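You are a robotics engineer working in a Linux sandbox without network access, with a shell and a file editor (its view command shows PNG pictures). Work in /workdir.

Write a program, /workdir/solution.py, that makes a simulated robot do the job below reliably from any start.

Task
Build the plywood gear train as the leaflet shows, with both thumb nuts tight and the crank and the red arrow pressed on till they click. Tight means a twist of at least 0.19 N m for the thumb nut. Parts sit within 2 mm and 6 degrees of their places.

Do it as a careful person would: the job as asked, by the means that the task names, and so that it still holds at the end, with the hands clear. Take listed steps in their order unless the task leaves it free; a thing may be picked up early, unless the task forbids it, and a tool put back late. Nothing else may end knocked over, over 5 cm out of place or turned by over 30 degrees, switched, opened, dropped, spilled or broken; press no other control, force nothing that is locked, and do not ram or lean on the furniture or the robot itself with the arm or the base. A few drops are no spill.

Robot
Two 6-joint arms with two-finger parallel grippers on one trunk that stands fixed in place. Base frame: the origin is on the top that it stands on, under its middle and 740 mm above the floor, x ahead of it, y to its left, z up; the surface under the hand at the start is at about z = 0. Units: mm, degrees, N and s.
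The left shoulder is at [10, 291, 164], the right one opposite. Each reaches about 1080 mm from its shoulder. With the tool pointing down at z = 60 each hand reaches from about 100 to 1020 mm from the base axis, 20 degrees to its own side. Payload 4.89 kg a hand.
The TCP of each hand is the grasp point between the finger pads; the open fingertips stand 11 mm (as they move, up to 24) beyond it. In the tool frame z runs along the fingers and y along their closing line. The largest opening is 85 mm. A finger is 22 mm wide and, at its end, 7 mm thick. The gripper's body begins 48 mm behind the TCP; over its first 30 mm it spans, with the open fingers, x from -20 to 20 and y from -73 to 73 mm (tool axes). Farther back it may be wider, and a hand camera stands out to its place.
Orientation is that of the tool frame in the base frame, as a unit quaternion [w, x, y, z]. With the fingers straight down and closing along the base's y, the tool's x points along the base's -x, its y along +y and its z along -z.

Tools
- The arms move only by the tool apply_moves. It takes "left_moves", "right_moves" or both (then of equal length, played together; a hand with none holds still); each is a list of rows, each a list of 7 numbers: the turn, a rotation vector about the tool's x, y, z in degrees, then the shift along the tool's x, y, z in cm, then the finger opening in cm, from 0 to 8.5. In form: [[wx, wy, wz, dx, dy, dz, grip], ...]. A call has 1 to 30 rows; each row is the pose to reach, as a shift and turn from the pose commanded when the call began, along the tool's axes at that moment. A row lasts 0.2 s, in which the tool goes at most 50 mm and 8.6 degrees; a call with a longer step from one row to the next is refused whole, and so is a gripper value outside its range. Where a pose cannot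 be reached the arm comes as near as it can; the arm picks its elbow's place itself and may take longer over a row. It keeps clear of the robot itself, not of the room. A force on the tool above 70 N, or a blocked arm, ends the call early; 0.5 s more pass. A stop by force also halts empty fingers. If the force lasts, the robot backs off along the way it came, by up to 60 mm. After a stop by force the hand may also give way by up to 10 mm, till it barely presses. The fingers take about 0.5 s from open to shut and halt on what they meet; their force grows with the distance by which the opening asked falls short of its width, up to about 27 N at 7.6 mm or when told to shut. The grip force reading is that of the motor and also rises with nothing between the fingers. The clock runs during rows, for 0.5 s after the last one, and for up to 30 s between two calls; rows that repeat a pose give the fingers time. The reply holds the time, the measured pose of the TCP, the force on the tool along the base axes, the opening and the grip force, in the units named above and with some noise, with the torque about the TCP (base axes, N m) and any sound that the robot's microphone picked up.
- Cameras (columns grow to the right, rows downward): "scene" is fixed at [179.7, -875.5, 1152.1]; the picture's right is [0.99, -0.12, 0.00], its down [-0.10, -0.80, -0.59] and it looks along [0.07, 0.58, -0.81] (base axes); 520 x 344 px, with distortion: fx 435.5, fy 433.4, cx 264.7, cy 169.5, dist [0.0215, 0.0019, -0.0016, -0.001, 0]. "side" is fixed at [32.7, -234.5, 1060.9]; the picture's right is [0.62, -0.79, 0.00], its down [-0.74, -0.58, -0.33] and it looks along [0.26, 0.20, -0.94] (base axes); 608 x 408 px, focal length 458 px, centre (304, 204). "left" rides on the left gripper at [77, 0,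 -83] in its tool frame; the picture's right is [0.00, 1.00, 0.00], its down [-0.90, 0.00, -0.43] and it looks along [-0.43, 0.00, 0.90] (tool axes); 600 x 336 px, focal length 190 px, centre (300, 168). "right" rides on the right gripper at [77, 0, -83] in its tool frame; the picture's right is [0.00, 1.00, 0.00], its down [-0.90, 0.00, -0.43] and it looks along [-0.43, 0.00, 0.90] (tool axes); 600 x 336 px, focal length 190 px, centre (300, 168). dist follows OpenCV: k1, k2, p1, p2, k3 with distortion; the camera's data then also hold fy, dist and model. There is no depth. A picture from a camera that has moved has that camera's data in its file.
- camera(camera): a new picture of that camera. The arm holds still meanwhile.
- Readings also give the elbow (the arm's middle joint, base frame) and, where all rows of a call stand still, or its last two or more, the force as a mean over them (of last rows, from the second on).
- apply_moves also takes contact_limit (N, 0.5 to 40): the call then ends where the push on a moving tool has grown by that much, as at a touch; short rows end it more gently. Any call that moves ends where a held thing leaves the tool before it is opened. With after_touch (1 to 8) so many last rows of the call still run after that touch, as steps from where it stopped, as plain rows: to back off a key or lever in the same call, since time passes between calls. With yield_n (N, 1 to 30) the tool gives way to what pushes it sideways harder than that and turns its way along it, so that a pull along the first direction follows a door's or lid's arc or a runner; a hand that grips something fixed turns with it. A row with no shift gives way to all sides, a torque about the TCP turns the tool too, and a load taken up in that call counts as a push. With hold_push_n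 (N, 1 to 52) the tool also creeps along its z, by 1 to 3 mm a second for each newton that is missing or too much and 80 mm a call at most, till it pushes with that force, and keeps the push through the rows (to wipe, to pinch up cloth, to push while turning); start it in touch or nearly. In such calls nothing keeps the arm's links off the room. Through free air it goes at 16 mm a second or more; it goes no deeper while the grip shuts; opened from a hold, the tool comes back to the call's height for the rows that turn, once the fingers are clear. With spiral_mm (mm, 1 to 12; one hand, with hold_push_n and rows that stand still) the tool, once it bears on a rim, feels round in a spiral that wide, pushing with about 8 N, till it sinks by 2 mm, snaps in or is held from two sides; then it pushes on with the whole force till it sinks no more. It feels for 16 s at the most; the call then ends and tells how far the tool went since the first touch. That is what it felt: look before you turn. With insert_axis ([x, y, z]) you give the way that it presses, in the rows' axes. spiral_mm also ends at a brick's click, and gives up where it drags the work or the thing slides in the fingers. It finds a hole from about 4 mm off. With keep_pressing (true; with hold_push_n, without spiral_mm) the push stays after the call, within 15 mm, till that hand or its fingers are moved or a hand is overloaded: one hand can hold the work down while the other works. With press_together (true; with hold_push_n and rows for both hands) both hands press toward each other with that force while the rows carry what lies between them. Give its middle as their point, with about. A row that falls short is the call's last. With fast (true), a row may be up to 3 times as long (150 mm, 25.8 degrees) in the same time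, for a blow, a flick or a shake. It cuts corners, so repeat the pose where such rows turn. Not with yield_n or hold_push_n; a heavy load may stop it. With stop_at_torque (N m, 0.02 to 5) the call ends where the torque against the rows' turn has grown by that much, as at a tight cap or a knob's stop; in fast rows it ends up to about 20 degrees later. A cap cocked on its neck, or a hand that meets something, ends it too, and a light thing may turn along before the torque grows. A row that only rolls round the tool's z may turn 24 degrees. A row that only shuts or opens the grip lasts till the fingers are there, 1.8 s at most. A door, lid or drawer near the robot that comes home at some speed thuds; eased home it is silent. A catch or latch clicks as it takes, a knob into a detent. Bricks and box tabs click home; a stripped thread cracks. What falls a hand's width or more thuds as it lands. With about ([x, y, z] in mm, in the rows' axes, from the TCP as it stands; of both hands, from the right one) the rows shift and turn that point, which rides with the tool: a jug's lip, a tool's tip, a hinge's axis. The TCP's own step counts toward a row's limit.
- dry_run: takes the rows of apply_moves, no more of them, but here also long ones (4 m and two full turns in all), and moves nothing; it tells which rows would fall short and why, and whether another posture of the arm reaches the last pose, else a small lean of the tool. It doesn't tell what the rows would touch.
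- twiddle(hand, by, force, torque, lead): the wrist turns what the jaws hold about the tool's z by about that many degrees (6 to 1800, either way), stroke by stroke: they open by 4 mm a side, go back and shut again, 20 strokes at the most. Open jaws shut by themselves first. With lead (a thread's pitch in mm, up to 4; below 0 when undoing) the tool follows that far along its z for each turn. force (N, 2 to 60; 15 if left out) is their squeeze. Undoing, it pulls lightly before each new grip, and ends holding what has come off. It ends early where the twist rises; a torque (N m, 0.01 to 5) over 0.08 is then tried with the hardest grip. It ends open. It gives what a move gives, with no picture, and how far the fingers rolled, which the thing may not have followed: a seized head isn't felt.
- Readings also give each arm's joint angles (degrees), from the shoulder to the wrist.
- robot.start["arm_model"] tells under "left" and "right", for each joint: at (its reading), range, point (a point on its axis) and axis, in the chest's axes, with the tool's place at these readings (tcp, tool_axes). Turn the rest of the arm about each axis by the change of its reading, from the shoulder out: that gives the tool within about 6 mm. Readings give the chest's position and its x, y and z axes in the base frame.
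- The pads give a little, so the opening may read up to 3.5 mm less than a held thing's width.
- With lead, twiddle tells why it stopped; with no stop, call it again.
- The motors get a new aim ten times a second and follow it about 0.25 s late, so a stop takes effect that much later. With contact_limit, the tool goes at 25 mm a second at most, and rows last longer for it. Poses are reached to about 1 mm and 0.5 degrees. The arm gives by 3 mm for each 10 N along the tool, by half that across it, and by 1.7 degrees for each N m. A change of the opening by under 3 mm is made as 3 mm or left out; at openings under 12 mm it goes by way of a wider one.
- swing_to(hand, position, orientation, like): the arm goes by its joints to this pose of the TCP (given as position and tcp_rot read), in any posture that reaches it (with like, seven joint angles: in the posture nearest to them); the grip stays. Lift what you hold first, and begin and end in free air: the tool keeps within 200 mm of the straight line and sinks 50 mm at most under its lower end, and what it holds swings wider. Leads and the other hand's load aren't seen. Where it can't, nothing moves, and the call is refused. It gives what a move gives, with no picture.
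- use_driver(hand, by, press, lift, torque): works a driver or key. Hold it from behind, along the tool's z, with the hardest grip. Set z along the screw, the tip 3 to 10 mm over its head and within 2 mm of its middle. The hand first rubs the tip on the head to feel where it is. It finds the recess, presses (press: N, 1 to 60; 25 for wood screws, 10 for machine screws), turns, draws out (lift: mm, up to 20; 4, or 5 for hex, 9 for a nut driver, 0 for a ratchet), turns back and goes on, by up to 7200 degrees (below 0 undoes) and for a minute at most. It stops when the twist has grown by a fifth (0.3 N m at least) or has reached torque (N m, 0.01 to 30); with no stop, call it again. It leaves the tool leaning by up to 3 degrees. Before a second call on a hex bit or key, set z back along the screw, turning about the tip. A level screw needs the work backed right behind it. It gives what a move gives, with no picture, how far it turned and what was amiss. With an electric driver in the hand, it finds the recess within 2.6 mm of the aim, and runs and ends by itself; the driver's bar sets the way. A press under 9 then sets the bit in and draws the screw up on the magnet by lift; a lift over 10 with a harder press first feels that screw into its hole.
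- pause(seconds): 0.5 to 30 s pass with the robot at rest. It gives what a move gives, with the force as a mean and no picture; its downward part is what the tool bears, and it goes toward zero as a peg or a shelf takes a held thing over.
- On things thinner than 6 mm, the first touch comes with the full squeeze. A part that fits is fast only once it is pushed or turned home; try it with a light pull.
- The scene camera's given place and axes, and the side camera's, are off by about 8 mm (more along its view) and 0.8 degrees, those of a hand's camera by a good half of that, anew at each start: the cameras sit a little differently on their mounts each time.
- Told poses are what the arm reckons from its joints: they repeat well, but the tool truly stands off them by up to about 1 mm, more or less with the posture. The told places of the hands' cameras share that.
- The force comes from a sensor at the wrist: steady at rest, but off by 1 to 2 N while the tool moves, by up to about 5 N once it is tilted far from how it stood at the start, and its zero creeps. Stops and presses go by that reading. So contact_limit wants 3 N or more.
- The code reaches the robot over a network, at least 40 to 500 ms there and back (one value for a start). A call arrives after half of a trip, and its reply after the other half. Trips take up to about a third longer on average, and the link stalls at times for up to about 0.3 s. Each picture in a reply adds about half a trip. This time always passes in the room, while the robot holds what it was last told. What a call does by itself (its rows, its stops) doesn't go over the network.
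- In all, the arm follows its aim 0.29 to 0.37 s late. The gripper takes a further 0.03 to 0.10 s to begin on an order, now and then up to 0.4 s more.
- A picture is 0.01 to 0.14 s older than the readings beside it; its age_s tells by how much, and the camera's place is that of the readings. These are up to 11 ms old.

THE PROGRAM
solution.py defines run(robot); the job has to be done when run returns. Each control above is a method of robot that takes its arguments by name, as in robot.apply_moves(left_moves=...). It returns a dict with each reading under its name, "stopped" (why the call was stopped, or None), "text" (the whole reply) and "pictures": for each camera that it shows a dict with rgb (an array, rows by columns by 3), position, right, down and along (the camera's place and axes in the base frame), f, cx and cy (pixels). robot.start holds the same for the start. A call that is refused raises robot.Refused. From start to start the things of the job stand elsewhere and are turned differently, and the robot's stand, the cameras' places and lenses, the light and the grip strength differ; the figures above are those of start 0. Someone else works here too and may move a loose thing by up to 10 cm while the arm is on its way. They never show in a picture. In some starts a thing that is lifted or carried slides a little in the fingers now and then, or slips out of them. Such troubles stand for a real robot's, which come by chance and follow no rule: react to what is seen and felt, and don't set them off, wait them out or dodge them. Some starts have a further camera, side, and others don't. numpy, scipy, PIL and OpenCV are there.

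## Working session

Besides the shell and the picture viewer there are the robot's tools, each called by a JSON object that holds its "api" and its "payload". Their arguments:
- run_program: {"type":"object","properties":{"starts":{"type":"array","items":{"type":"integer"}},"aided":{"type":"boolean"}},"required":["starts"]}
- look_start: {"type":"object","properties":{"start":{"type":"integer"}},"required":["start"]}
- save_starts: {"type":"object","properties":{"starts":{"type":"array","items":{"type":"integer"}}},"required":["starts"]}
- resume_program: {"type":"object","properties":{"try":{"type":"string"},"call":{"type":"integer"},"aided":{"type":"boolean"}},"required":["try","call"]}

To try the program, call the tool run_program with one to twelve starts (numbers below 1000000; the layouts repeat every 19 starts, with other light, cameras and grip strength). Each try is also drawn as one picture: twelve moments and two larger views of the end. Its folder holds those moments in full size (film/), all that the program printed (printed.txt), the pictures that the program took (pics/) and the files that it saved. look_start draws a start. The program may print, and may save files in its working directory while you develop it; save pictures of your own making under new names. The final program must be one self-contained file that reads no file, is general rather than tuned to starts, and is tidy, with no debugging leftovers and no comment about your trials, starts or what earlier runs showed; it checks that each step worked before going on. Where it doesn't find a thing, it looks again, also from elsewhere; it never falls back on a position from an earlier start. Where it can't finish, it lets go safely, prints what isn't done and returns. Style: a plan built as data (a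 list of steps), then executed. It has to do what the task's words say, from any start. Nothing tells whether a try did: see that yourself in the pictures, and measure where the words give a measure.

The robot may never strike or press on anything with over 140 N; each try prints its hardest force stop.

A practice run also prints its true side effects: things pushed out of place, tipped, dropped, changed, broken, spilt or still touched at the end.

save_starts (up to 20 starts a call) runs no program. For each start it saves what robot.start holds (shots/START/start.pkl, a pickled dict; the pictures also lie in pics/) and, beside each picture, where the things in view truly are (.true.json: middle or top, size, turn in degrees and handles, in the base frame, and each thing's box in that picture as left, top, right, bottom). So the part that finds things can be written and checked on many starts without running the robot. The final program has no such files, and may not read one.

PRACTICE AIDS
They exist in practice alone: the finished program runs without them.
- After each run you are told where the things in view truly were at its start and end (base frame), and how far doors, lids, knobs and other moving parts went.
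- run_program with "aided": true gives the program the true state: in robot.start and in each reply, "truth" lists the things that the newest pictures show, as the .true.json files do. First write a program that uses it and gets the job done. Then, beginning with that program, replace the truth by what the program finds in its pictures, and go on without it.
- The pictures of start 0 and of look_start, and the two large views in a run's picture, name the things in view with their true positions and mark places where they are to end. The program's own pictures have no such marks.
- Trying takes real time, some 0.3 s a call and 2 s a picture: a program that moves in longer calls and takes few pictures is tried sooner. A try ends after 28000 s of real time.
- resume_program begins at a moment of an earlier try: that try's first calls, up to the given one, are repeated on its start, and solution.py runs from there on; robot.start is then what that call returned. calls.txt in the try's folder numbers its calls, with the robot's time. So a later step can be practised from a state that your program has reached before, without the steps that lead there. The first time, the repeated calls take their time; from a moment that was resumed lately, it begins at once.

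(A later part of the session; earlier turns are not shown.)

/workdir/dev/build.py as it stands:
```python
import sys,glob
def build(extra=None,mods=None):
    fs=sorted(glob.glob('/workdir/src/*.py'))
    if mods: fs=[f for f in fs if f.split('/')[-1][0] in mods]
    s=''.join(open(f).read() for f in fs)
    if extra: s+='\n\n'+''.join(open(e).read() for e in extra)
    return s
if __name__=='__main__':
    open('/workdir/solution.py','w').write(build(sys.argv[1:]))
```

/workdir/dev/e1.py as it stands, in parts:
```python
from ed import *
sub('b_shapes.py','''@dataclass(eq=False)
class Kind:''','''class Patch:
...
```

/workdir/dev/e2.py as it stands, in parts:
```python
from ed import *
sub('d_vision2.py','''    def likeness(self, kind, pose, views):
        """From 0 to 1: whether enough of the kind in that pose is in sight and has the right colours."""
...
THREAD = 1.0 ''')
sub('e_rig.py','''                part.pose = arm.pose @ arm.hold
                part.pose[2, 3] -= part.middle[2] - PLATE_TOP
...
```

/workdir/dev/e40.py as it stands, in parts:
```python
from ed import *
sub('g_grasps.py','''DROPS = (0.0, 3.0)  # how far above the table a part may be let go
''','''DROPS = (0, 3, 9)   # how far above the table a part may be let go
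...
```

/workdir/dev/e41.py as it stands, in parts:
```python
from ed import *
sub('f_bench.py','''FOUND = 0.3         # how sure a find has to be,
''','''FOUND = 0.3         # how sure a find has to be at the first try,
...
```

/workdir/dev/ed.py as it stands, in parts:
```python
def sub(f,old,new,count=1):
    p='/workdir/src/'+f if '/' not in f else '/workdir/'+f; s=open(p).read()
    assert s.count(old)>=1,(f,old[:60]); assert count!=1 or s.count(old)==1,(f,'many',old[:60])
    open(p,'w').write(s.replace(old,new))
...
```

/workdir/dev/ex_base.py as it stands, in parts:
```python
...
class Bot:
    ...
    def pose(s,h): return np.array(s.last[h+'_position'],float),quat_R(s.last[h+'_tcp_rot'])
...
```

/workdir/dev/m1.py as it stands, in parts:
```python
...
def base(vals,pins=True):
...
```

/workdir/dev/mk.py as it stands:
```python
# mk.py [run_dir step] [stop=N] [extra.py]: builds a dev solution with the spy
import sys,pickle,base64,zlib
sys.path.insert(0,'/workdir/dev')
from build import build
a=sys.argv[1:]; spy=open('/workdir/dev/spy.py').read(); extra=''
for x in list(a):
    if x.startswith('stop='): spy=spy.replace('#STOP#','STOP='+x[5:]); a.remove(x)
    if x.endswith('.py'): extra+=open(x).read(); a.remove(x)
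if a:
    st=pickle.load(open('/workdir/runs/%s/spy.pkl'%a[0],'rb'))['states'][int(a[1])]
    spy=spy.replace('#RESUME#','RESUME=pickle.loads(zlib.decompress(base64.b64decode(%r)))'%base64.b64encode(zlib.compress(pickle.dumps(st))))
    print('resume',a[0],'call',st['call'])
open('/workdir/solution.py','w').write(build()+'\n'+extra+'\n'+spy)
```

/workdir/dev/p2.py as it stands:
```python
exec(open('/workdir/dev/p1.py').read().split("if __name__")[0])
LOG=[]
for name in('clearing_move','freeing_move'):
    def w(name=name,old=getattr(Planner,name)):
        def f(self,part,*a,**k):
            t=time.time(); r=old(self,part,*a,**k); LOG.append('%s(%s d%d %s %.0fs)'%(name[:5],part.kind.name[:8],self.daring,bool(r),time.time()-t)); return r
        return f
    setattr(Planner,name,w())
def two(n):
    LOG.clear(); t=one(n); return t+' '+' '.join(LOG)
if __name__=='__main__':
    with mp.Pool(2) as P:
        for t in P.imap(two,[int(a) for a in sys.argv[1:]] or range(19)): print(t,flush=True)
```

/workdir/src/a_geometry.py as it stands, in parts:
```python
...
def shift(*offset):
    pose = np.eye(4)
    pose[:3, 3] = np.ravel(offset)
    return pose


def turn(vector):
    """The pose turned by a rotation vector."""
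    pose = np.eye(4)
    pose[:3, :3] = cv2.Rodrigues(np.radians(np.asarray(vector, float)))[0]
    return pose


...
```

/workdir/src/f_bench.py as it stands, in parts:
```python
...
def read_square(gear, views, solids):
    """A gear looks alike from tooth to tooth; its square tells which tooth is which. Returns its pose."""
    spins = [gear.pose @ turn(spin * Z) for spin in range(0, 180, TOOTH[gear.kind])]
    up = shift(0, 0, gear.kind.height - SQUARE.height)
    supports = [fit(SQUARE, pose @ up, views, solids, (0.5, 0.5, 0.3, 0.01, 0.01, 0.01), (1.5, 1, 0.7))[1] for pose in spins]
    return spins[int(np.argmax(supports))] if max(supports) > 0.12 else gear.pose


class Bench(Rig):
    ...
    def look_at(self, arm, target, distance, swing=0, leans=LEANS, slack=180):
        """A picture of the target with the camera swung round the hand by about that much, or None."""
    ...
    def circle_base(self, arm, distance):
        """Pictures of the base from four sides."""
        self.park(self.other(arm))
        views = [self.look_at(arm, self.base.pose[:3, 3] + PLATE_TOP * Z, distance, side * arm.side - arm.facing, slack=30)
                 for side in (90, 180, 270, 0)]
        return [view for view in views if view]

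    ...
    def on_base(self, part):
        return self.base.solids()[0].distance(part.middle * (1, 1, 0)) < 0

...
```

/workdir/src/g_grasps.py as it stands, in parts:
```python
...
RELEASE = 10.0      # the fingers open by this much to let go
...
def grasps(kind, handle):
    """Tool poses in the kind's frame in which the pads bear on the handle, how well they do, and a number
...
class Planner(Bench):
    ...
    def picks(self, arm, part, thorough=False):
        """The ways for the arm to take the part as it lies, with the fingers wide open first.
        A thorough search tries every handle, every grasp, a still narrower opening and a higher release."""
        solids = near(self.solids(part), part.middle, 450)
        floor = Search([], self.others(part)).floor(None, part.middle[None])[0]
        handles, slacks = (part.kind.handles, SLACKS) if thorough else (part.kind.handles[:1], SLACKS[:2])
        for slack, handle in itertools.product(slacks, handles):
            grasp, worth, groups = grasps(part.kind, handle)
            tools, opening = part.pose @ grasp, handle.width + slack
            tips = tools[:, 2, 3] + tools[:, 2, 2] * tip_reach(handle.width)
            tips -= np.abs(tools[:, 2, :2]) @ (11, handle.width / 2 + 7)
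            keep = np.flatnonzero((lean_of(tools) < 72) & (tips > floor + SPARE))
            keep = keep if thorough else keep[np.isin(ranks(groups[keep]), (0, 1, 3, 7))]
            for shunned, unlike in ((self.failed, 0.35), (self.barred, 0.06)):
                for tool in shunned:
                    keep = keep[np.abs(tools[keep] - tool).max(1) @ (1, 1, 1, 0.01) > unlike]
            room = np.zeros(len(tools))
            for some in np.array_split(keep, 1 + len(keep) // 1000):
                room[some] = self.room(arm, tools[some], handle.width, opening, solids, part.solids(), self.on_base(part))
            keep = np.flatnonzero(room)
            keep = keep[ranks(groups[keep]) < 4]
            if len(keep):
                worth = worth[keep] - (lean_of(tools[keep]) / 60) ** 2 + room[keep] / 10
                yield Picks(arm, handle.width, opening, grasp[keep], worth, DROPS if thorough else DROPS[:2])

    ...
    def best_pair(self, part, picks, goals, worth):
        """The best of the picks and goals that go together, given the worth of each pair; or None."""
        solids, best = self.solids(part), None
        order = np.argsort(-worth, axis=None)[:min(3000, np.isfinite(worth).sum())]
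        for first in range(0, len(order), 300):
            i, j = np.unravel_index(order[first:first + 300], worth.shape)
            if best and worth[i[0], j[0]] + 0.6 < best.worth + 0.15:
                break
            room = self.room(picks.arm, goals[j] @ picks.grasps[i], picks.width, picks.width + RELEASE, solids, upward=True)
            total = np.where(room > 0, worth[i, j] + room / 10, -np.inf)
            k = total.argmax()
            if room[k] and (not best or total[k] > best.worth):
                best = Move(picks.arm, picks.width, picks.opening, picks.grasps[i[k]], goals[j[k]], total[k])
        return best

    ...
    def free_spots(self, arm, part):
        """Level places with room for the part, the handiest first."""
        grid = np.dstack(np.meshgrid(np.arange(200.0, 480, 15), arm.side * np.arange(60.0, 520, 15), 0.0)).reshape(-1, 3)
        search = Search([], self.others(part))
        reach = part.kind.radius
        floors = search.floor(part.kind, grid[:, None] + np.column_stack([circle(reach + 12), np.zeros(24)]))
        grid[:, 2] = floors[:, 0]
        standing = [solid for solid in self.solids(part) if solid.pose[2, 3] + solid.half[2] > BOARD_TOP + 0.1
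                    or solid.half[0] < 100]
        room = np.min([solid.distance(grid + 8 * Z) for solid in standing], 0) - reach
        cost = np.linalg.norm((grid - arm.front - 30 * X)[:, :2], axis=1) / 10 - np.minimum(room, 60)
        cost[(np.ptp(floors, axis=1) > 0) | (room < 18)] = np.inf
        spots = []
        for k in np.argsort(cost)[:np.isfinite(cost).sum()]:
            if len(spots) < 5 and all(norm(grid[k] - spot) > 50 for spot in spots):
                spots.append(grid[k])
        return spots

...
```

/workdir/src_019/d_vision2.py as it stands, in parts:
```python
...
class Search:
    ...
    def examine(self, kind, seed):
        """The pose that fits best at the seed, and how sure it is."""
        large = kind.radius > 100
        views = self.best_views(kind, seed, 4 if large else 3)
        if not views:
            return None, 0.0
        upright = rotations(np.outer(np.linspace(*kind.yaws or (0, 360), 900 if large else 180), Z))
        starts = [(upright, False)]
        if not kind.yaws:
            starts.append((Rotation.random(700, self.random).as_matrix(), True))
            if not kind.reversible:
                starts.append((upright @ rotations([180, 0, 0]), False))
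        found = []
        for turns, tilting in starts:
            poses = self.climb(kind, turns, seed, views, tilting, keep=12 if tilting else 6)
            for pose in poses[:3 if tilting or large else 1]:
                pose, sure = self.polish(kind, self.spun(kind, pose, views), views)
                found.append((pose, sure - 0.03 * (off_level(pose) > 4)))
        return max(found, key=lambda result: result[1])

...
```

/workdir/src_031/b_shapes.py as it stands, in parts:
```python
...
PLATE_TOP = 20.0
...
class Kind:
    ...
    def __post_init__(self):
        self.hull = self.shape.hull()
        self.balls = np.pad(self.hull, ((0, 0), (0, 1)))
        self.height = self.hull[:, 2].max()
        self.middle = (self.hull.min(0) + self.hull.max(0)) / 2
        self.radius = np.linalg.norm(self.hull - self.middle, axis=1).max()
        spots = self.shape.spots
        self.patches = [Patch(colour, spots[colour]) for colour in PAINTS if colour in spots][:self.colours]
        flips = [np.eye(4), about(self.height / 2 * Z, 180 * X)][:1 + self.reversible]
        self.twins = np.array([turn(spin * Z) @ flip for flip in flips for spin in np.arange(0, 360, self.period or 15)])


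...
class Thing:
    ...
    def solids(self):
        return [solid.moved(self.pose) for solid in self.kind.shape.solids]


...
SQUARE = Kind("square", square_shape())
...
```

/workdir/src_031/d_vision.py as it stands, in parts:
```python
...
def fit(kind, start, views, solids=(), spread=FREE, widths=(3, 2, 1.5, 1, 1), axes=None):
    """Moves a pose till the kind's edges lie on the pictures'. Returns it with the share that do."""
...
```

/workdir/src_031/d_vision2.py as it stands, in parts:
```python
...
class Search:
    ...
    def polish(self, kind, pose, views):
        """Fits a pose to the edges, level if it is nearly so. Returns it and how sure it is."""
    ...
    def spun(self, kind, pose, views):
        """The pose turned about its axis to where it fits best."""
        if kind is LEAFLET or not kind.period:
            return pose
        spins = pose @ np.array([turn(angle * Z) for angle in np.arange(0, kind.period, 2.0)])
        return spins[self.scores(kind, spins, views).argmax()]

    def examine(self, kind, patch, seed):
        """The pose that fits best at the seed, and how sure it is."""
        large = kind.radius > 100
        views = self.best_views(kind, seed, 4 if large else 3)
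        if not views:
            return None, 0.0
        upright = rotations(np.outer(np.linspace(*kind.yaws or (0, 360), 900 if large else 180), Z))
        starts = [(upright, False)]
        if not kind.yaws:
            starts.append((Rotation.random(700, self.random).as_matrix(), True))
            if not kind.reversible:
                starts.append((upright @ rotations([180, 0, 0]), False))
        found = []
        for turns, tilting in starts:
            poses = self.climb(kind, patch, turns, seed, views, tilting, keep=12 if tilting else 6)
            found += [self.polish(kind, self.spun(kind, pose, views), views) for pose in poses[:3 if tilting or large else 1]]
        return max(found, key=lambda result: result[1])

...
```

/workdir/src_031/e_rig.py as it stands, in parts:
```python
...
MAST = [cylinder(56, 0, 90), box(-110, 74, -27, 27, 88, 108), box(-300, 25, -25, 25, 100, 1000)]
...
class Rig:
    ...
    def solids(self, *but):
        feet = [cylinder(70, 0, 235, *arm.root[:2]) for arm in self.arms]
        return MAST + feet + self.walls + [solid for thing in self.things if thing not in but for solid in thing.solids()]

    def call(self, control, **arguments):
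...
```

```bash
cd /workdir/dev && cat > e42.py <<'E'
from ed import *
sub('b_shapes.py','''        self.twins = np.array([turn(spin * Z) @ flip for flip in flips for spin in np.arange(0, 360, self.period or 15)])
''','''        spins = np.arange(0, 360, self.period or 15)
        self.twins = np.array([turn(spin * Z) @ flip for flip in flips for spin in spins])
''')
sub('d_vision2.py','''            found += [self.polish(kind, self.spun(kind, pose, views), views) for pose in poses[:3 if tilting or large else 1]]
''','''            for pose in poses[:3 if tilting or large else 1]:
                found.append(self.polish(kind, self.spun(kind, pose, views), views))
''')
sub('e_rig.py','''        return MAST + feet + self.walls + [solid for thing in self.things if thing not in but for solid in thing.solids()]
''','''        loose = [solid for thing in self.things if thing not in but for solid in thing.solids()]
        return MAST + feet + self.walls + loose
''')
sub('f_bench.py','''    up = shift(0, 0, gear.kind.height - SQUARE.height)
    supports = [fit(SQUARE, pose @ up, views, solids, (0.5, 0.5, 0.3, 0.01, 0.01, 0.01), (1.5, 1, 0.7))[1] for pose in spins]
''','''    up, spread = shift(0, 0, gear.kind.height - SQUARE.height), (0.5, 0.5, 0.3, 0.01, 0.01, 0.01)
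    supports = [fit(SQUARE, pose @ up, views, solids, spread, (1.5, 1, 0.7))[1] for pose in spins]
''')
sub('f_bench.py','''        views = [self.look_at(arm, self.base.pose[:3, 3] + PLATE_TOP * Z, distance, side * arm.side - arm.facing, slack=30)
                 for side in (90, 180, 270, 0)]
''','''        target, sides = self.base.pose[:3, 3] + PLATE_TOP * Z, (90, 180, 270, 0)
        views = [self.look_at(arm, target, distance, side * arm.side - arm.facing, slack=30) for side in sides]
''')
sub('g_grasps.py','''            room = np.zeros(len(tools))
''','''            room, upward = np.zeros(len(tools)), self.on_base(part)
''')
sub('g_grasps.py','''part.solids(), self.on_base(part))''','''part.solids(), upward)''')
sub('g_grasps.py','''            room = self.room(picks.arm, goals[j] @ picks.grasps[i], picks.width, picks.width + RELEASE, solids, upward=True)
''','''            tools = goals[j] @ picks.grasps[i]
            room = self.room(picks.arm, tools, picks.width, picks.width + RELEASE, solids, upward=True)
''')
sub('g_grasps.py','''        grid = np.dstack(np.meshgrid(np.arange(200.0, 480, 15), arm.side * np.arange(60.0, 520, 15), 0.0)).reshape(-1, 3)
''','''        grid = np.array([(x, arm.side * y, 0.0) for y in range(60, 520, 15) for x in range(200, 480, 15)])
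''')
E
python e42.py; cd ..; python dev/build.py; awk 'length>120{print FILENAME":"FNR": "$0}' src/*.py; export OMP_NUM_THREADS=1 OPENBLAS_NUM_THREADS=1; python dev/p2.py 0 7 15 17 2>&1 | tail -5
```

```text
Traceback (most recent call last):
  File "/workdir/dev/p2.py", line 4, in <module>
    def w(name=name,old=getattr(Planner,name)):
                        ~~~~~~~^^^^^^^^^^^^^^
AttributeError: type object 'Planner' has no attribute 'clearing_move'. Did you mean: 'clearing_moves'?
```

```bash
cd /workdir && sed -i "s/('clearing_move','freeing_move')/('preparing_move',)/" dev/p2.py && export OMP_NUM_THREADS=1 OPENBLAS_NUM_THREADS=1; python dev/p2.py > /tmp/p2_after.txt; diff <(sed 's/; [0-9]*s .*//' /tmp/p2_before.txt) <(sed 's/; [0-9]*s .*//' /tmp/p2_after.txt) && echo same; python dev/mk.py; (nohup python dev/w1.py 6 0 1 2 3 5 6 9 11 > /tmp/w1_all.txt 2>&1 &)
```

```text
1,19d0
< 0: output g l l20/20 w1.60; thumb nu r l20/20 w1.42; thumb nu via(r l60/30 w0.26 t90) via(r l30/46 w1.16 t15) r l0/0 w1.98; arrow via(r l60/60 w-0.65 t60) r l0/0 w1.47
< 1: short sp l l20/20 w1.17; double g l l36/30 w1.16; output g l l22/0 w2.10; arrow via(r l20/20 w1.33 t0) r l0/0 w1.47
< 2: short spacer MISSING; drive pi l l20/20 w2.06; arrow r l30/30 w0.31 narrow
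< 3: output g l l21/10 w1.82; thumb nu r l20/20 w1.42
< 4: arrow r l10/10 w1.26
< 5: drive pi via(l l21/65 w0.90 t15) l l0/0 w2.33; pillar s l l0/0 w2.29; arrow r l10/10 w1.11
< 6: drive pi via(l l26/66 w0.42 narrow t15) l l0/0 w2.33; output g l l21/0 w2.14; thumb nu via(r l20/20 w1.15 t0) r l0/0 w1.98; thumb nu r l20/20 w1.42
< 7: short sp l l30/30 w0.81; drive pi l l20/20 w1.59; output g via(l l46/30 w1.19 t0) l l0/0 w2.31; pillar s r l20/20 w2.02; thumb nu r l20/20 w1.42; crank via(r l20/20 w1.33 t0) r l0/0 w1.44; arrow via(r l40/40 w0.17 t0) r l0/0 w1.47
< 8: short sp l l30/30 w0.81; double g l l20/20 w1.48; thumb nu via(r l20/10 w2.07 t30) r l0/0 w1.98; arrow r l10/10 w1.26
< 9: output g l l32/20 w1.68; thumb nu r l20/20 w1.42; thumb nu via(r l50/40 w0.07 t90) via(r l40/35 w1.35 t15) r l0/0 w1.98
< 10: short sp l l30/30 w0.81; double g l l20/20 w1.71
< 11: tall spa l l20/20 w1.48; double g l l19/0 w2.14; output g l l19/10 w2.07; arrow via(r l20/20 w1.33 t0) r l0/0 w1.47
< 12: double g l l27/20 w1.62; thumb nu via(r l31/61 w0.12 t30) r l0/0 w1.98; crank r l10/10 w1.24
< 13: thumb nu via(r l60/30 w0.26 t90) via(r l40/36 w1.20 t15) r l0/0 w1.98
< 14: output g l l30/30 w1.72; thumb nu via(r l60/30 w0.26 t90) via(r l40/36 w1.20 t15) r l0/0 w1.98; arrow r l20/20 w1.67
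< 15: drive pi via(l l51/50 w0.51 t0) l l0/0 w2.33; double g l l20/20 w1.48; thumb nu via(r l21/40 w0.73 t0) r l0/0 w1.98; arrow r l10/10 w1.15
< 16: tall spa via(l l10/10 w1.92 t0) l l0/0 w1.98; double g via(l l30/30 w1.37 t0) l l0/0 w2.24
< 17: short spacer MISSING; double g l l23/10 w1.61; thumb nu via(r l50/40 w-0.08 t90) via(r l20/65 w0.54 t45) r l0/0 w1.98; arrow via(r l30/30 w0.92 t0) r l0/0 w1.47
< 18: thumb nu r l20/20 w1.42; thumb nu r l30/30 w1.13
multiprocessing.pool.RemoteTraceback: 
"""
Traceback (most recent call last):
  File "/workdir/dev/p2.py", line 10, in two
    LOG.clear(); t=one(n); return t+' '+' '.join(LOG)
                   ~~~^^^
  File "<string>", line 30, in one
  File "<string>", line 1881, in choose_move
  File "<string>", line 1872, in moves
  File "<string>", line 1866, in best_move
  File "/workdir/dev/p2.py", line 6, in f
    t=time.time(); r=old(self,part,*a,**k); LOG.append('%s(%s d%d %s %.0fs)'%(name[:5],part.kind.name[:8],self.daring,bool(r),time.time()-t)); return r
                                                                                       ^^^^^^^^^
AttributeError: 'Arm' object has no attribute 'kind'
"""

The above exception was the direct cause of the following exception:

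Traceback (most recent call last):
  File "/workdir/dev/p2.py", line 13, in <module>
    for t in P.imap(two,[int(a) for a in sys.argv[1:]] or range(19)): print(t,flush=True)
             ~~~~~~^^^^^^^^^^^^^^^^^^^^^^^^^^^^^^^^^^^^^^^^^^^^^^^^^
AttributeError: 'Arm' object has no attribute 'kind'
```

```bash
cd /workdir && pkill -f w1.py; sed -i "s/def f(self,part,\*a,\*\*k)/def f(self,arm,part,*a,**k)/; s/r=old(self,part,/r=old(self,arm,part,/" dev/p2.py && export OMP_NUM_THREADS=1 OPENBLAS_NUM_THREADS=1; python dev/p2.py > /tmp/p2_after.txt; diff <(sed 's/; [0-9]*s .*//' /tmp/p2_before.txt) <(sed 's/; [0-9]*s .*//' /tmp/p2_after.txt) && echo same; python dev/mk.py; (nohup python dev/w1.py 6 0 1 2 3 5 6 9 11 > /tmp/w1_all.txt 2>&1 &)
```

```text
same
```

{"api": "run_program", "payload": {"starts": [200,201,202,203,204,205,206,207,208,209,210,211], "aided": true}}

```text
start 200: the program ran to its end; ended at 1399 s after 599 calls; force stops 0; side effects: none; picture: runs/031_start200/film.png
truly, at the start (base frame, mm): gear train base middle [295.0, 71.0, 37.0], turned 33.0 degrees; drive pinion middle [334.0, 234.0, 50.0], turned 69.0 degrees; double gear middle [355.0, 390.0, 24.0], turned -108.0 degrees; double gear middle [168.0, 274.0, 8.0], turned -83.0 degrees; output gear middle [415.0, 252.0, 41.0], turned -64.0 degrees; short spacer middle [196.0, 411.0, 5.0], turned 129.0 degrees; tall spacer middle [311.0, 325.0, 25.0], turned -128.0 degrees; pillar sleeve middle [337.0, -389.0, 34.0], turned 17.0 degrees; pillar sleeve middle [287.0, -227.0, 34.0], turned -83.0 degrees; bridge plate middle [392.0, -270.0, 28.0], turned -89.0 degrees; thumb nut middle [198.0, -139.0, 6.0], turned 92.0 degrees; thumb nut middle [370.0, -86.0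, 6.0], turned 36.0 degrees; crank middle [300.0, -308.0, 27.0], turned -59.0 degrees; arrow middle [277.0, -181.0, 22.0], turned 106.0 degrees; gear train leaflet middle [585.0, 99.0, 133.0], turned -85.0 degrees; bridge parts board middle [330.0, -271.0, 13.0], turned -89.0 degrees
truly, at the end (base frame, mm): gear train base middle [295.0, 70.0, 37.0], turned 34.0 degrees; drive pinion middle [242.0, 34.0, 56.0], turned 32.0 degrees; double gear middle [313.0, 81.0, 39.0], turned 28.0 degrees; double gear middle [277.0, 58.0, 30.0], turned -142.0 degrees; output gear middle [348.0, 105.0, 65.0], turned 36.0 degrees; short spacer middle [313.0, 81.0, 27.0], turned 7.0 degrees; tall spacer middle [348.0, 105.0, 31.0], turned 32.0 degrees; pillar sleeve middle [388.0, 132.0, 38.0], turned 15.0 degrees; pillar sleeve middle [202.0, 7.0, 38.0], turned 9.0 degrees; bridge plate middle [296.0, 70.0, 59.0], turned 34.0 degrees; thumb nut middle [388.0, 132.0, 68.0], turned 158.0 degrees; thumb nut middle [202.0, 7.0, 68.0], turned -136.0 degrees; crank middle [249.0, 24.0, 91.0], turned 33.0 degrees; arrow middle [354.0, 96.0, 86.0], turned 34.0 degrees; gear parts board middle [341.0, 338.0, 8.0], turned -91.0 degrees; bridge parts board middle [330.0, -271.0, 13.0], turned -89.0 degrees
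['step 12 '] ['#319 the thumb nut slipped out of the fingers', '#440 the thumb nut slipped out of the fingers'] ['The gear train is built.', 'END clock 1398.8 cpu 71 MB 350']

start 201: the program ran to its end; ended at 1368 s after 528 calls; force stops 0; side effects: none; picture: runs/031_start201/film.png
truly, at the start (base frame, mm): gear train base middle [268.0, 55.0, 37.0], turned -168.0 degrees; drive pinion middle [413.0, 375.0, 34.0], turned 12.0 degrees; double gear middle [319.0, 384.0, 24.0], turned -79.0 degrees; double gear middle [315.0, 521.0, 17.0], turned -118.0 degrees; output gear middle [388.0, 303.0, 33.0], turned 87.0 degrees; short spacer middle [326.0, 192.0, 5.0], turned -10.0 degrees; tall spacer middle [229.0, 400.0, 25.0], turned -92.0 degrees; pillar sleeve middle [364.0, -77.0, 18.0], turned -53.0 degrees; pillar sleeve middle [295.0, -269.0, 34.0], turned -170.0 degrees; bridge plate middle [332.0, -255.0, 28.0], turned -90.0 degrees; thumb nut middle [396.0, -307.0, 6.0], turned 40.0 degrees; thumb nut middle [410.0, -208.0, 6.0], turned 75.0 degrees; crank middle [246.0, -231.0, 27.0], turned -160.0 degrees; arrow middle [153.0, -221.0, 6.0], turned -151.0 degrees; gear train leaflet middle [523.0, 86.0, 133.0], turned -90.0 degrees; gear parts board middle [274.0, 376.0, 8.0], turned -92.0 degrees
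truly, at the end (base frame, mm): gear train base middle [268.0, 52.0, 37.0], turned -168.0 degrees; drive pinion middle [331.0, 66.0, 56.0], turned -167.0 degrees; double gear middle [289.0, 57.0, 30.0], turned 12.0 degrees; double gear middle [248.0, 48.0, 39.0], turned 13.0 degrees; output gear middle [206.0, 39.0, 65.0], turned -169.0 degrees; short spacer middle [248.0, 48.0, 27.0], turned -100.0 degrees; tall spacer middle [206.0, 39.0, 31.0], turned 167.0 degrees; pillar sleeve middle [378.0, 76.0, 38.0], turned 171.0 degrees; pillar sleeve middle [159.0, 28.0, 38.0], turned -143.0 degrees; bridge plate middle [269.0, 53.0, 59.0], turned -168.0 degrees; thumb nut middle [159.0, 28.0, 68.0], turned -96.0 degrees; thumb nut middle [378.0, 76.0, 68.0], turned -60.0 degrees; crank middle [328.0, 78.0, 91.0], turned -167.0 degrees; arrow middle [204.0, 49.0, 86.0], turned -168.0 degrees; gear parts board middle [274.0, 376.0, 8.0], turned -92.0 degrees; bridge parts board middle [270.0, -255.0, 13.0], turned -90.0 degrees
['step 12 '] [] ['The gear train is built.', 'END clock 1367.8 cpu 67 MB 347']

start 202: the program ran to its end; ended at 1353 s after 566 calls; force stops 0; side effects: none; picture: runs/031_start202/film.png
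truly, at the start (base frame, mm): gear train base middle [321.0, -31.0, 37.0], turned -154.0 degrees; drive pinion middle [382.0, 398.0, 34.0], turned -96.0 degrees; double gear middle [354.0, 194.0, 24.0], turned -6.0 degrees; double gear middle [232.0, 387.0, 17.0], turned -113.0 degrees; output gear middle [258.0, 170.0, 41.0], turned -78.0 degrees; short spacer middle [404.0, 270.0, 5.0], turned 23.0 degrees; tall spacer middle [298.0, 275.0, 25.0], turned 8.0 degrees; pillar sleeve middle [431.0, -357.0, 18.0], turned 148.0 degrees; pillar sleeve middle [334.0, -377.0, 34.0], turned 76.0 degrees; bridge plate middle [374.0, -380.0, 28.0], turned -92.0 degrees; thumb nut middle [211.0, -426.0, 12.0], turned 62.0 degrees; thumb nut middle [220.0, -185.0, 6.0], turned -50.0 degrees; crank middle [277.0, -365.0, 27.0], turned 18.0 degrees; arrow middle [440.0, -204.0, 6.0], turned 118.0 degrees; gear train leaflet middle [602.0, -36.0, 133.0], turned -85.0 degrees; bridge parts board middle [312.0, -378.0, 13.0], turned -92.0 degrees
truly, at the end (base frame, mm): gear train base middle [320.0, -32.0, 37.0], turned -154.0 degrees; drive pinion middle [377.0, -3.0, 56.0], turned 24.0 degrees; double gear middle [339.0, -22.0, 30.0], turned 27.0 degrees; double gear middle [300.0, -41.0, 39.0], turned -156.0 degrees; output gear middle [262.0, -61.0, 65.0], turned -154.0 degrees; tall spacer middle [262.0, -60.0, 31.0], turned -10.0 degrees; pillar sleeve middle [420.0, 18.0, 38.0], turned -157.0 degrees; pillar sleeve middle [219.0, -82.0, 38.0], turned -83.0 degrees; bridge plate middle [320.0, -32.0, 59.0], turned 27.0 degrees; thumb nut middle [219.0, -82.0, 68.0], turned -109.0 degrees; thumb nut middle [420.0, 18.0, 68.0], turned 144.0 degrees; crank middle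 [372.0, 7.0, 91.0], turned -155.0 degrees; arrow middle [257.0, -51.0, 86.0], turned -154.0 degrees; bridge parts board middle [312.0, -378.0, 13.0], turned -92.0 degrees; gear parts board middle [302.0, 247.0, 8.0], turned -85.0 degrees
['step 12 '] [] ['The gear train is built.', 'END clock 1352.5 cpu 64 MB 343']

start 203: the program ran to its end; ended at 1913 s after 813 calls; force stops 0; side effects: none; picture: runs/031_start203/film.png
truly, at the start (base frame, mm): gear train base middle [320.0, 95.0, 37.0], turned -90.0 degrees; drive pinion middle [438.0, 544.0, 34.0], turned -117.0 degrees; double gear middle [364.0, 400.0, 24.0], turned -77.0 degrees; double gear middle [351.0, 558.0, 8.0], turned 98.0 degrees; output gear middle [210.0, 215.0, 25.0], turned -138.0 degrees; short spacer middle [397.0, 297.0, 21.0], turned 27.0 degrees; tall spacer middle [275.0, 387.0, 25.0], turned -88.0 degrees; pillar sleeve middle [250.0, -189.0, 34.0], turned 131.0 degrees; pillar sleeve middle [309.0, -146.0, 34.0], turned -87.0 degrees; bridge plate middle [372.0, -194.0, 28.0], turned -87.0 degrees; thumb nut middle [283.0, -390.0, 6.0], turned -24.0 degrees; thumb nut middle [183.0, -160.0, 6.0], turned -156.0 degrees; crank middle [282.0, -236.0, 27.0], turned -57.0 degrees; arrow middle [414.0, -10.0, 6.0], turned -80.0 degrees; gear train leaflet middle [581.0, 140.0, 133.0], turned -89.0 degrees; gear parts board middle [320.0, 390.0, 8.0], turned -90.0 degrees
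truly, at the end (base frame, mm): gear train base middle [305.0, 76.0, 37.0], turned -80.0 degrees; drive pinion middle [294.0, 139.0, 56.0], turned -83.0 degrees; double gear middle [302.0, 97.0, 30.0], turned -76.0 degrees; double gear middle [309.0, 55.0, 39.0], turned 96.0 degrees; output gear middle [316.0, 12.0, 65.0], turned 99.0 degrees; short spacer middle [309.0, 55.0, 27.0], turned 10.0 degrees; tall spacer middle [316.0, 13.0, 31.0], turned -102.0 degrees; pillar sleeve middle [324.0, -35.0, 38.0], turned -135.0 degrees; pillar sleeve middle [286.0, 186.0, 38.0], turned -61.0 degrees; bridge plate middle [305.0, 76.0, 59.0], turned 100.0 degrees; thumb nut middle [324.0, -35.0, 68.0], turned 95.0 degrees; thumb nut middle [286.0, 186.0, 68.0], turned -164.0 degrees; crank middle [282.0, 137.0, 91.0], turned -82.0 degrees; arrow middle [305.0, 11.0, 86.0], turned -81.0 degrees; gear parts board middle [320.0, 390.0, 8.0], turned -90.0 degrees; bridge parts board middle [310.0, -198.0, 13.0], turned -87.0 degrees
['step 12 '] ['#221 the output gear slipped out of the fingers', '#326 the bridge plate does not go down', '#357 the bridge plate does not go down', '#388 the bridge plate does not go down', '#419 the bridge plate does not go down', '#450 the bridge plate does not go down', '#472 the base is not to be seen in its place', '#518 the bridge plate does not go down'] ['The gear train is built.', 'END clock 1913.4 cpu 89 MB 351']

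start 204: the program ran to its end; ended at 1382 s after 598 calls; force stops 0; side effects: none; picture: runs/031_start204/film.png
truly, at the start (base frame, mm): gear train base middle [281.0, -86.0, 37.0], turned -6.0 degrees; drive pinion middle [478.0, 236.0, 34.0], turned 170.0 degrees; double gear middle [308.0, 198.0, 24.0], turned 85.0 degrees; double gear middle [186.0, 55.0, 8.0], turned 53.0 degrees; output gear middle [153.0, 324.0, 25.0], turned 159.0 degrees; short spacer middle [222.0, 242.0, 21.0], turned 112.0 degrees; tall spacer middle [272.0, 286.0, 25.0], turned -161.0 degrees; pillar sleeve middle [448.0, -435.0, 18.0], turned -55.0 degrees; pillar sleeve middle [325.0, -316.0, 34.0], turned 6.0 degrees; bridge plate middle [368.0, -323.0, 28.0], turned -92.0 degrees; thumb nut middle [445.0, -267.0, 6.0], turned -138.0 degrees; thumb nut middle [190.0, -242.0, 6.0], turned 148.0 degrees; crank middle [274.0, -355.0, 27.0], turned -62.0 degrees; arrow middle [243.0, -441.0, 22.0], turned 103.0 degrees; gear train leaflet middle [601.0, -94.0, 133.0], turned -91.0 degrees; bridge parts board middle [306.0, -320.0, 13.0], turned -92.0 degrees
truly, at the end (base frame, mm): gear train base middle [280.0, -89.0, 37.0], turned -6.0 degrees; drive pinion middle [216.0, -82.0, 56.0], turned 173.0 degrees; double gear middle [301.0, -91.0, 39.0], turned -7.0 degrees; double gear middle [259.0, -86.0, 30.0], turned -7.0 degrees; output gear middle [343.0, -96.0, 65.0], turned 174.0 degrees; short spacer middle [301.0, -91.0, 27.0], turned 160.0 degrees; tall spacer middle [343.0, -96.0, 31.0], turned 17.0 degrees; pillar sleeve middle [391.0, -101.0, 38.0], turned 176.0 degrees; pillar sleeve middle [168.0, -76.0, 38.0], turned 109.0 degrees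; bridge plate middle [280.0, -89.0, 59.0], turned 173.0 degrees; thumb nut middle [169.0, -76.0, 68.0], turned -84.0 degrees; thumb nut middle [391.0, -101.0, 68.0], turned -73.0 degrees; crank middle [215.0, -94.0, 91.0], turned -7.0 degrees; arrow middle [342.0, -107.0, 86.0], turned -6.0 degrees; gear parts board middle [308.0, 259.0, 8.0], turned -73.0 degrees; bridge parts board middle [306.0, -320.0, 13.0], turned -92.0 degrees
['step 12 '] ['#327 there is no clear way for the right hand'] ['The gear train is built.', 'END clock 1381.9 cpu 92 MB 352']

start 205: the program ran to its end; ended at 1754 s after 746 calls; force stops 0; side effects: none; picture: runs/031_start205/film.png
truly, at the start (base frame, mm): gear train base middle [311.0, 139.0, 37.0], turned -97.0 degrees; drive pinion middle [155.0, 544.0, 11.0], turned -88.0 degrees; double gear middle [364.0, 450.0, 24.0], turned -77.0 degrees; double gear middle [180.0, 290.0, 8.0], turned 85.0 degrees; output gear middle [305.0, 349.0, 41.0], turned 33.0 degrees; short spacer middle [357.0, 583.0, 5.0], turned -24.0 degrees; tall spacer middle [297.0, 467.0, 25.0], turned -124.0 degrees; pillar sleeve middle [452.0, -228.0, 18.0], turned -74.0 degrees; pillar sleeve middle [318.0, -108.0, 34.0], turned -92.0 degrees; bridge plate middle [377.0, -162.0, 28.0], turned -92.0 degrees; thumb nut middle [318.0, -67.0, 22.0], turned 167.0 degrees; thumb nut middle [215.0, -165.0, 11.0], turned 112.0 degrees; crank middle [318.0, -204.0, 27.0], turned -58.0 degrees; arrow middle [432.0, -100.0, 6.0], turned 46.0 degrees; gear train leaflet middle [603.0, 127.0, 133.0], turned -94.0 degrees; gear parts board middle [320.0, 440.0, 8.0], turned -90.0 degrees
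truly, at the end (base frame, mm): gear train base middle [308.0, 139.0, 37.0], turned -96.0 degrees; drive pinion middle [315.0, 203.0, 56.0], turned -96.0 degrees; double gear middle [305.0, 118.0, 39.0], turned 84.0 degrees; double gear middle [310.0, 161.0, 30.0], turned 83.0 degrees; output gear middle [301.0, 76.0, 65.0], turned 84.0 degrees; pillar sleeve middle [296.0, 28.0, 38.0], turned 129.0 degrees; pillar sleeve middle [320.0, 251.0, 38.0], turned 136.0 degrees; bridge plate middle [308.0, 140.0, 59.0], turned -96.0 degrees; thumb nut middle [320.0, 251.0, 68.0], turned 170.0 degrees; thumb nut middle [295.0, 28.0, 68.0], turned -53.0 degrees; crank middle [303.0, 204.0, 91.0], turned -96.0 degrees; arrow middle [290.0, 77.0, 86.0], turned -96.0 degrees; gear parts board middle [320.0, 440.0, 8.0], turned -90.0 degrees; bridge parts board middle [315.0, -160.0, 13.0], turned -92.0 degrees
['step 12 '] ['#142 the fingers did not close on the drive pinion as they sho', '#191 the drive pinion slipped out of the fingers', '#243 there is no clear way for the left hand', '#270 there is no clear way for the left hand', '#298 the drive pinion slipped out of the fingers'] ['The gear train is built.', 'END clock 1753.5 cpu 76 MB 340']

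start 206: the program ran to its end; ended at 1295 s after 536 calls; force stops 0; side effects: none; picture: runs/031_start206/film.png
truly, at the start (base frame, mm): gear train base middle [324.0, 62.0, 37.0], turned -2.0 degrees; drive pinion middle [250.0, 165.0, 34.0], turned -178.0 degrees; double gear middle [346.0, 356.0, 24.0], turned -81.0 degrees; double gear middle [180.0, 364.0, 8.0], turned 55.0 degrees; output gear middle [380.0, 245.0, 41.0], turned -161.0 degrees; short spacer middle [465.0, 427.0, 5.0], turned -157.0 degrees; tall spacer middle [274.0, 365.0, 25.0], turned 180.0 degrees; pillar sleeve middle [370.0, -50.0, 18.0], turned 12.0 degrees; pillar sleeve middle [315.0, -241.0, 34.0], turned -59.0 degrees; bridge plate middle [361.0, -269.0, 28.0], turned -90.0 degrees; thumb nut middle [172.0, -120.0, 6.0], turned 4.0 degrees; thumb nut middle [431.0, -238.0, 6.0], turned 5.0 degrees; crank middle [296.0, -280.0, 27.0], turned -83.0 degrees; arrow middle [307.0, -143.0, 22.0], turned -156.0 degrees; gear train leaflet middle [612.0, 96.0, 133.0], turned -90.0 degrees; gear parts board middle [301.0, 348.0, 8.0], turned -94.0 degrees
truly, at the end (base frame, mm): gear train base middle [323.0, 60.0, 37.0], turned -1.0 degrees; drive pinion middle [259.0, 62.0, 56.0], turned -2.0 degrees; double gear middle [302.0, 61.0, 30.0], turned 179.0 degrees; double gear middle [345.0, 59.0, 39.0], turned 179.0 degrees; output gear middle [387.0, 58.0, 65.0], turned 179.0 degrees; short spacer middle [345.0, 60.0, 27.0], turned 36.0 degrees; tall spacer middle [387.0, 58.0, 31.0], turned 142.0 degrees; pillar sleeve middle [211.0, 63.0, 38.0], turned 156.0 degrees; pillar sleeve middle [435.0, 58.0, 38.0], turned -140.0 degrees; bridge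 plate middle [324.0, 60.0, 59.0], turned 179.0 degrees; thumb nut middle [211.0, 63.0, 68.0], turned 27.0 degrees; thumb nut middle [435.0, 57.0, 68.0], turned 115.0 degrees; crank middle [259.0, 50.0, 91.0], turned -2.0 degrees; arrow middle [387.0, 47.0, 86.0], turned -1.0 degrees; gear parts board middle [302.0, 348.0, 8.0], turned -94.0 degrees; bridge parts board middle [299.0, -269.0, 13.0], turned -90.0 degrees
['step 12 '] ['#380 the thumb nut seems to have moved'] ['The gear train is built.', 'END clock 1294.4 cpu 67 MB 349']

start 207: the program ran to its end; ended at 1636 s after 748 calls; force stops 0; side effects: none; picture: runs/031_start207/film.png
truly, at the start (base frame, mm): gear train base middle [322.0, -9.0, 37.0], turned -99.0 degrees; drive pinion middle [465.0, 244.0, 34.0], turned 26.0 degrees; double gear middle [364.0, 300.0, 24.0], turned -77.0 degrees; double gear middle [201.0, 301.0, 15.0], turned -75.0 degrees; output gear middle [407.0, 176.0, 41.0], turned 2.0 degrees; short spacer middle [242.0, 458.0, 5.0], turned 131.0 degrees; tall spacer middle [274.0, 312.0, 25.0], turned -90.0 degrees; pillar sleeve middle [421.0, -155.0, 18.0], turned -84.0 degrees; pillar sleeve middle [324.0, -284.0, 34.0], turned -147.0 degrees; bridge plate middle [408.0, -311.0, 28.0], turned -82.0 degrees; thumb nut middle [339.0, -430.0, 22.0], turned 1.0 degrees; thumb nut middle [230.0, -343.0, 6.0], turned -37.0 degrees; crank middle [322.0, -360.0, 27.0], turned -52.0 degrees; arrow middle [193.0, -392.0, 6.0], turned 27.0 degrees; gear train leaflet middle [595.0, -20.0, 133.0], turned -96.0 degrees; bridge parts board middle [347.0, -320.0, 13.0], turned -82.0 degrees
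truly, at the end (base frame, mm): gear train base middle [319.0, -9.0, 37.0], turned -99.0 degrees; drive pinion middle [328.0, 54.0, 56.0], turned -97.0 degrees; double gear middle [322.0, 12.0, 30.0], turned -99.0 degrees; double gear middle [316.0, -30.0, 39.0], turned 81.0 degrees; output gear middle [309.0, -73.0, 65.0], turned -98.0 degrees; short spacer middle [316.0, -30.0, 27.0], turned -122.0 degrees; tall spacer middle [310.0, -73.0, 31.0], turned 10.0 degrees; pillar sleeve middle [336.0, 101.0, 38.0], turned -76.0 degrees; pillar sleeve middle [302.0, -120.0, 38.0], turned 149.0 degrees; bridge plate middle [319.0, -9.0, 59.0], turned 81.0 degrees; thumb nut middle [302.0, -120.0, 68.0], turned -13.0 degrees; thumb nut middle [336.0, 101.0, 68.0], turned 119.0 degrees; crank middle [316.0, 56.0, 91.0], turned -98.0 degrees; arrow middle [299.0, -71.0, 86.0], turned -99.0 degrees; gear parts board middle [320.0, 290.0, 8.0], turned -90.0 degrees; bridge parts board middle [347.0, -320.0, 13.0], turned -82.0 degrees
['step 12 '] ['#87 the fingers did not close on the short spacer as they shou', '#167 the drive pinion slipped out of the fingers', '#326 the pillar sleeve slipped out of the fingers'] ['The gear train is built.', 'END clock 1635.6 cpu 112 MB 346']

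start 208: the program ran to its end; ended at 1343 s after 582 calls; force stops 0; side effects: none; picture: runs/031_start208/film.png
truly, at the start (base frame, mm): gear train base middle [287.0, -57.0, 37.0], turned 67.0 degrees; drive pinion middle [461.0, 188.0, 34.0], turned -166.0 degrees; double gear middle [364.0, 250.0, 24.0], turned -77.0 degrees; double gear middle [235.0, 144.0, 24.0], turned 111.0 degrees; output gear middle [368.0, 160.0, 41.0], turned -90.0 degrees; short spacer middle [433.0, 107.0, 5.0], turned -31.0 degrees; tall spacer middle [273.0, 292.0, 25.0], turned 105.0 degrees; pillar sleeve middle [467.0, -356.0, 18.0], turned -105.0 degrees; pillar sleeve middle [336.0, -303.0, 34.0], turned -87.0 degrees; bridge plate middle [398.0, -352.0, 28.0], turned -87.0 degrees; thumb nut middle [183.0, -270.0, 6.0], turned -165.0 degrees; thumb nut middle [208.0, -391.0, 6.0], turned -168.0 degrees; crank middle [331.0, -354.0, 27.0], turned 104.0 degrees; arrow middle [289.0, -553.0, 6.0], turned -15.0 degrees; gear train leaflet middle [614.0, -39.0, 133.0], turned -90.0 degrees; bridge parts board middle [337.0, -355.0, 13.0], turned -87.0 degrees
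truly, at the end (base frame, mm): gear train base middle [283.0, -58.0, 37.0], turned 66.0 degrees; drive pinion middle [257.0, -116.0, 56.0], turned -116.0 degrees; double gear middle [292.0, -38.0, 39.0], turned 66.0 degrees; double gear middle [275.0, -77.0, 30.0], turned -114.0 degrees; output gear middle [309.0, 1.0, 65.0], turned -114.0 degrees; short spacer middle [292.0, -38.0, 27.0], turned -150.0 degrees; tall spacer middle [310.0, 1.0, 31.0], turned -135.0 degrees; pillar sleeve middle [330.0, 45.0, 38.0], turned 25.0 degrees; pillar sleeve middle [237.0, -160.0, 38.0], turned 169.0 degrees; bridge plate middle [283.0, -58.0, 59.0], turned 65.0 degrees; thumb nut middle [237.0, -160.0, 68.0], turned -15.0 degrees; thumb nut middle [330.0, 44.0, 68.0], turned -150.0 degrees; crank middle [268.0, -121.0, 91.0], turned 64.0 degrees; arrow middle [319.0, -4.0, 86.0], turned 66.0 degrees; bridge parts board middle [337.0, -355.0, 13.0], turned -87.0 degrees; gear parts board middle [320.0, 240.0, 8.0], turned -90.0 degrees
['step 12 '] ['#165 the fingers did not close on the double gear as they shou'] ['The gear train is built.', 'END clock 1342.6 cpu 81 MB 347']

start 209: the program ran to its end; ended at 1376 s after 583 calls; force stops 0; side effects: none; picture: runs/031_start209/film.png
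truly, at the start (base frame, mm): gear train base middle [287.0, -39.0, 37.0], turned 170.0 degrees; drive pinion middle [475.0, 195.0, 34.0], turned 13.0 degrees; double gear middle [360.0, 255.0, 24.0], turned -25.0 degrees; double gear middle [391.0, 140.0, 24.0], turned 80.0 degrees; output gear middle [177.0, 340.0, 25.0], turned -135.0 degrees; short spacer middle [320.0, 415.0, 5.0], turned 49.0 degrees; tall spacer middle [295.0, 263.0, 25.0], turned -92.0 degrees; pillar sleeve middle [192.0, -252.0, 18.0], turned -161.0 degrees; pillar sleeve middle [319.0, -353.0, 34.0], turned 39.0 degrees; bridge plate middle [409.0, -360.0, 28.0], turned -83.0 degrees; thumb nut middle [204.0, -346.0, 6.0], turned -175.0 degrees; thumb nut middle [240.0, -482.0, 6.0], turned 131.0 degrees; crank middle [325.0, -403.0, 27.0], turned 46.0 degrees; arrow middle [248.0, -205.0, 6.0], turned 107.0 degrees; gear train leaflet middle [576.0, -71.0, 133.0], turned -88.0 degrees; gear parts board middle [340.0, 239.0, 8.0], turned -92.0 degrees
truly, at the end (base frame, mm): gear train base middle [286.0, -41.0, 37.0], turned 170.0 degrees; drive pinion middle [349.0, -52.0, 56.0], turned -10.0 degrees; double gear middle [265.0, -37.0, 39.0], turned -12.0 degrees; double gear middle [306.0, -45.0, 30.0], turned 170.0 degrees; output gear middle [222.0, -31.0, 65.0], turned -7.0 degrees; pillar sleeve middle [396.0, -60.0, 38.0], turned 14.0 degrees; pillar sleeve middle [175.0, -22.0, 38.0], turned -157.0 degrees; bridge plate middle [286.0, -41.0, 59.0], turned -10.0 degrees; thumb nut middle [396.0, -60.0, 68.0], turned 136.0 degrees; thumb nut middle [175.0, -22.0, 68.0], turned 2.0 degrees; crank middle [351.0, -40.0, 91.0], turned 170.0 degrees; arrow middle [224.0, -20.0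, 86.0], turned 170.0 degrees; bridge parts board middle [347.0, -367.0, 13.0], turned -83.0 degrees; gear parts board middle [340.0, 239.0, 8.0], turned -92.0 degrees
['step 12 '] [] ['The gear train is built.', 'END clock 1375.9 cpu 106 MB 346']

start 210: the program ran to its end; ended at 1237 s after 532 calls; force stops 0; side effects: none; picture: runs/031_start210/film.png
truly, at the start (base frame, mm): gear train base middle [308.0, 37.0, 37.0], turned -87.0 degrees; drive pinion middle [472.0, 361.0, 34.0], turned 169.0 degrees; double gear middle [362.0, 341.0, 24.0], turned -78.0 degrees; double gear middle [208.0, 252.0, 17.0], turned 71.0 degrees; output gear middle [422.0, 196.0, 34.0], turned 43.0 degrees; tall spacer middle [273.0, 355.0, 25.0], turned -91.0 degrees; pillar sleeve middle [205.0, 125.0, 18.0], turned -34.0 degrees; pillar sleeve middle [313.0, -234.0, 34.0], turned -85.0 degrees; bridge plate middle [382.0, -255.0, 28.0], turned -90.0 degrees; thumb nut middle [221.0, -47.0, 6.0], turned -7.0 degrees; thumb nut middle [441.0, -108.0, 6.0], turned 115.0 degrees; crank middle [290.0, -291.0, 27.0], turned -60.0 degrees; arrow middle [274.0, -430.0, 6.0], turned 12.0 degrees; gear train leaflet middle [604.0, 49.0, 133.0], turned -90.0 degrees; bridge parts board middle [320.0, -255.0, 13.0], turned -90.0 degrees; gear parts board middle [318.0, 332.0, 8.0], turned -91.0 degrees
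truly, at the end (base frame, mm): gear train base middle [305.0, 37.0, 37.0], turned -88.0 degrees; drive pinion middle [302.0, 101.0, 56.0], turned 93.0 degrees; double gear middle [306.0, 15.0, 39.0], turned 93.0 degrees; double gear middle [304.0, 58.0, 30.0], turned 92.0 degrees; output gear middle [308.0, -27.0, 65.0], turned -87.0 degrees; tall spacer middle [308.0, -27.0, 31.0], turned 151.0 degrees; pillar sleeve middle [300.0, 148.0, 38.0], turned -157.0 degrees; pillar sleeve middle [310.0, -75.0, 38.0], turned 114.0 degrees; bridge plate middle [305.0, 36.0, 59.0], turned 93.0 degrees; thumb nut middle [300.0, 149.0, 68.0], turned 97.0 degrees; thumb nut middle [310.0, -75.0, 68.0], turned -136.0 degrees; crank middle [290.0, 100.0, 91.0], turned -87.0 degrees; arrow middle [297.0, -28.0, 86.0], turned -87.0 degrees; gear parts board middle [318.0, 332.0, 8.0], turned -91.0 degrees; bridge parts board middle [320.0, -255.0, 13.0], turned -90.0 degrees
['step 12 '] [] ['The gear train is built.', 'END clock 1236.6 cpu 65 MB 349']

start 211: the program ran to its end; ended at 1283 s after 553 calls; force stops 0; side effects: none; picture: runs/031_start211/film.png
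truly, at the start (base frame, mm): gear train base middle [231.0, 34.0, 37.0], turned 176.0 degrees; drive pinion middle [145.0, 263.0, 34.0], turned 88.0 degrees; double gear middle [315.0, 345.0, 24.0], turned -78.0 degrees; double gear middle [400.0, 311.0, 8.0], turned 18.0 degrees; output gear middle [327.0, 530.0, 25.0], turned -24.0 degrees; short spacer middle [164.0, 494.0, 5.0], turned 60.0 degrees; tall spacer middle [252.0, 367.0, 25.0], turned -138.0 degrees; pillar sleeve middle [137.0, -79.0, 18.0], turned -24.0 degrees; pillar sleeve middle [295.0, -237.0, 34.0], turned -167.0 degrees; bridge plate middle [346.0, -247.0, 28.0], turned -87.0 degrees; thumb nut middle [357.0, -76.0, 6.0], turned 39.0 degrees; thumb nut middle [232.0, -101.0, 6.0], turned -169.0 degrees; crank middle [240.0, -210.0, 27.0], turned -133.0 degrees; arrow middle [224.0, -408.0, 6.0], turned -89.0 degrees; gear train leaflet middle [563.0, 1.0, 133.0], turned -91.0 degrees; gear parts board middle [271.0, 336.0, 8.0], turned -91.0 degrees
truly, at the end (base frame, mm): gear train base middle [230.0, 31.0, 37.0], turned 176.0 degrees; drive pinion middle [294.0, 27.0, 56.0], turned -4.0 degrees; double gear middle [209.0, 33.0, 39.0], turned -9.0 degrees; double gear middle [252.0, 30.0, 30.0], turned 179.0 degrees; output gear middle [166.0, 36.0, 65.0], turned -2.0 degrees; short spacer middle [209.0, 33.0, 27.0], turned 40.0 degrees; tall spacer middle [166.0, 36.0, 31.0], turned 43.0 degrees; pillar sleeve middle [342.0, 24.0, 38.0], turned -119.0 degrees; pillar sleeve middle [119.0, 39.0, 38.0], turned 132.0 degrees; bridge plate middle [231.0, 31.0, 59.0], turned 176.0 degrees; thumb nut middle [342.0, 24.0, 68.0], turned 9.0 degrees; thumb nut middle [119.0, 39.0,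 68.0], turned -96.0 degrees; crank middle [295.0, 39.0, 91.0], turned 177.0 degrees; arrow middle [167.0, 46.0, 86.0], turned 176.0 degrees; gear parts board middle [271.0, 336.0, 8.0], turned -91.0 degrees; bridge parts board middle [284.0, -250.0, 13.0], turned -87.0 degrees
['step 12 '] [] ['The gear train is built.', 'END clock 1283.3 cpu 61 MB 350']
```

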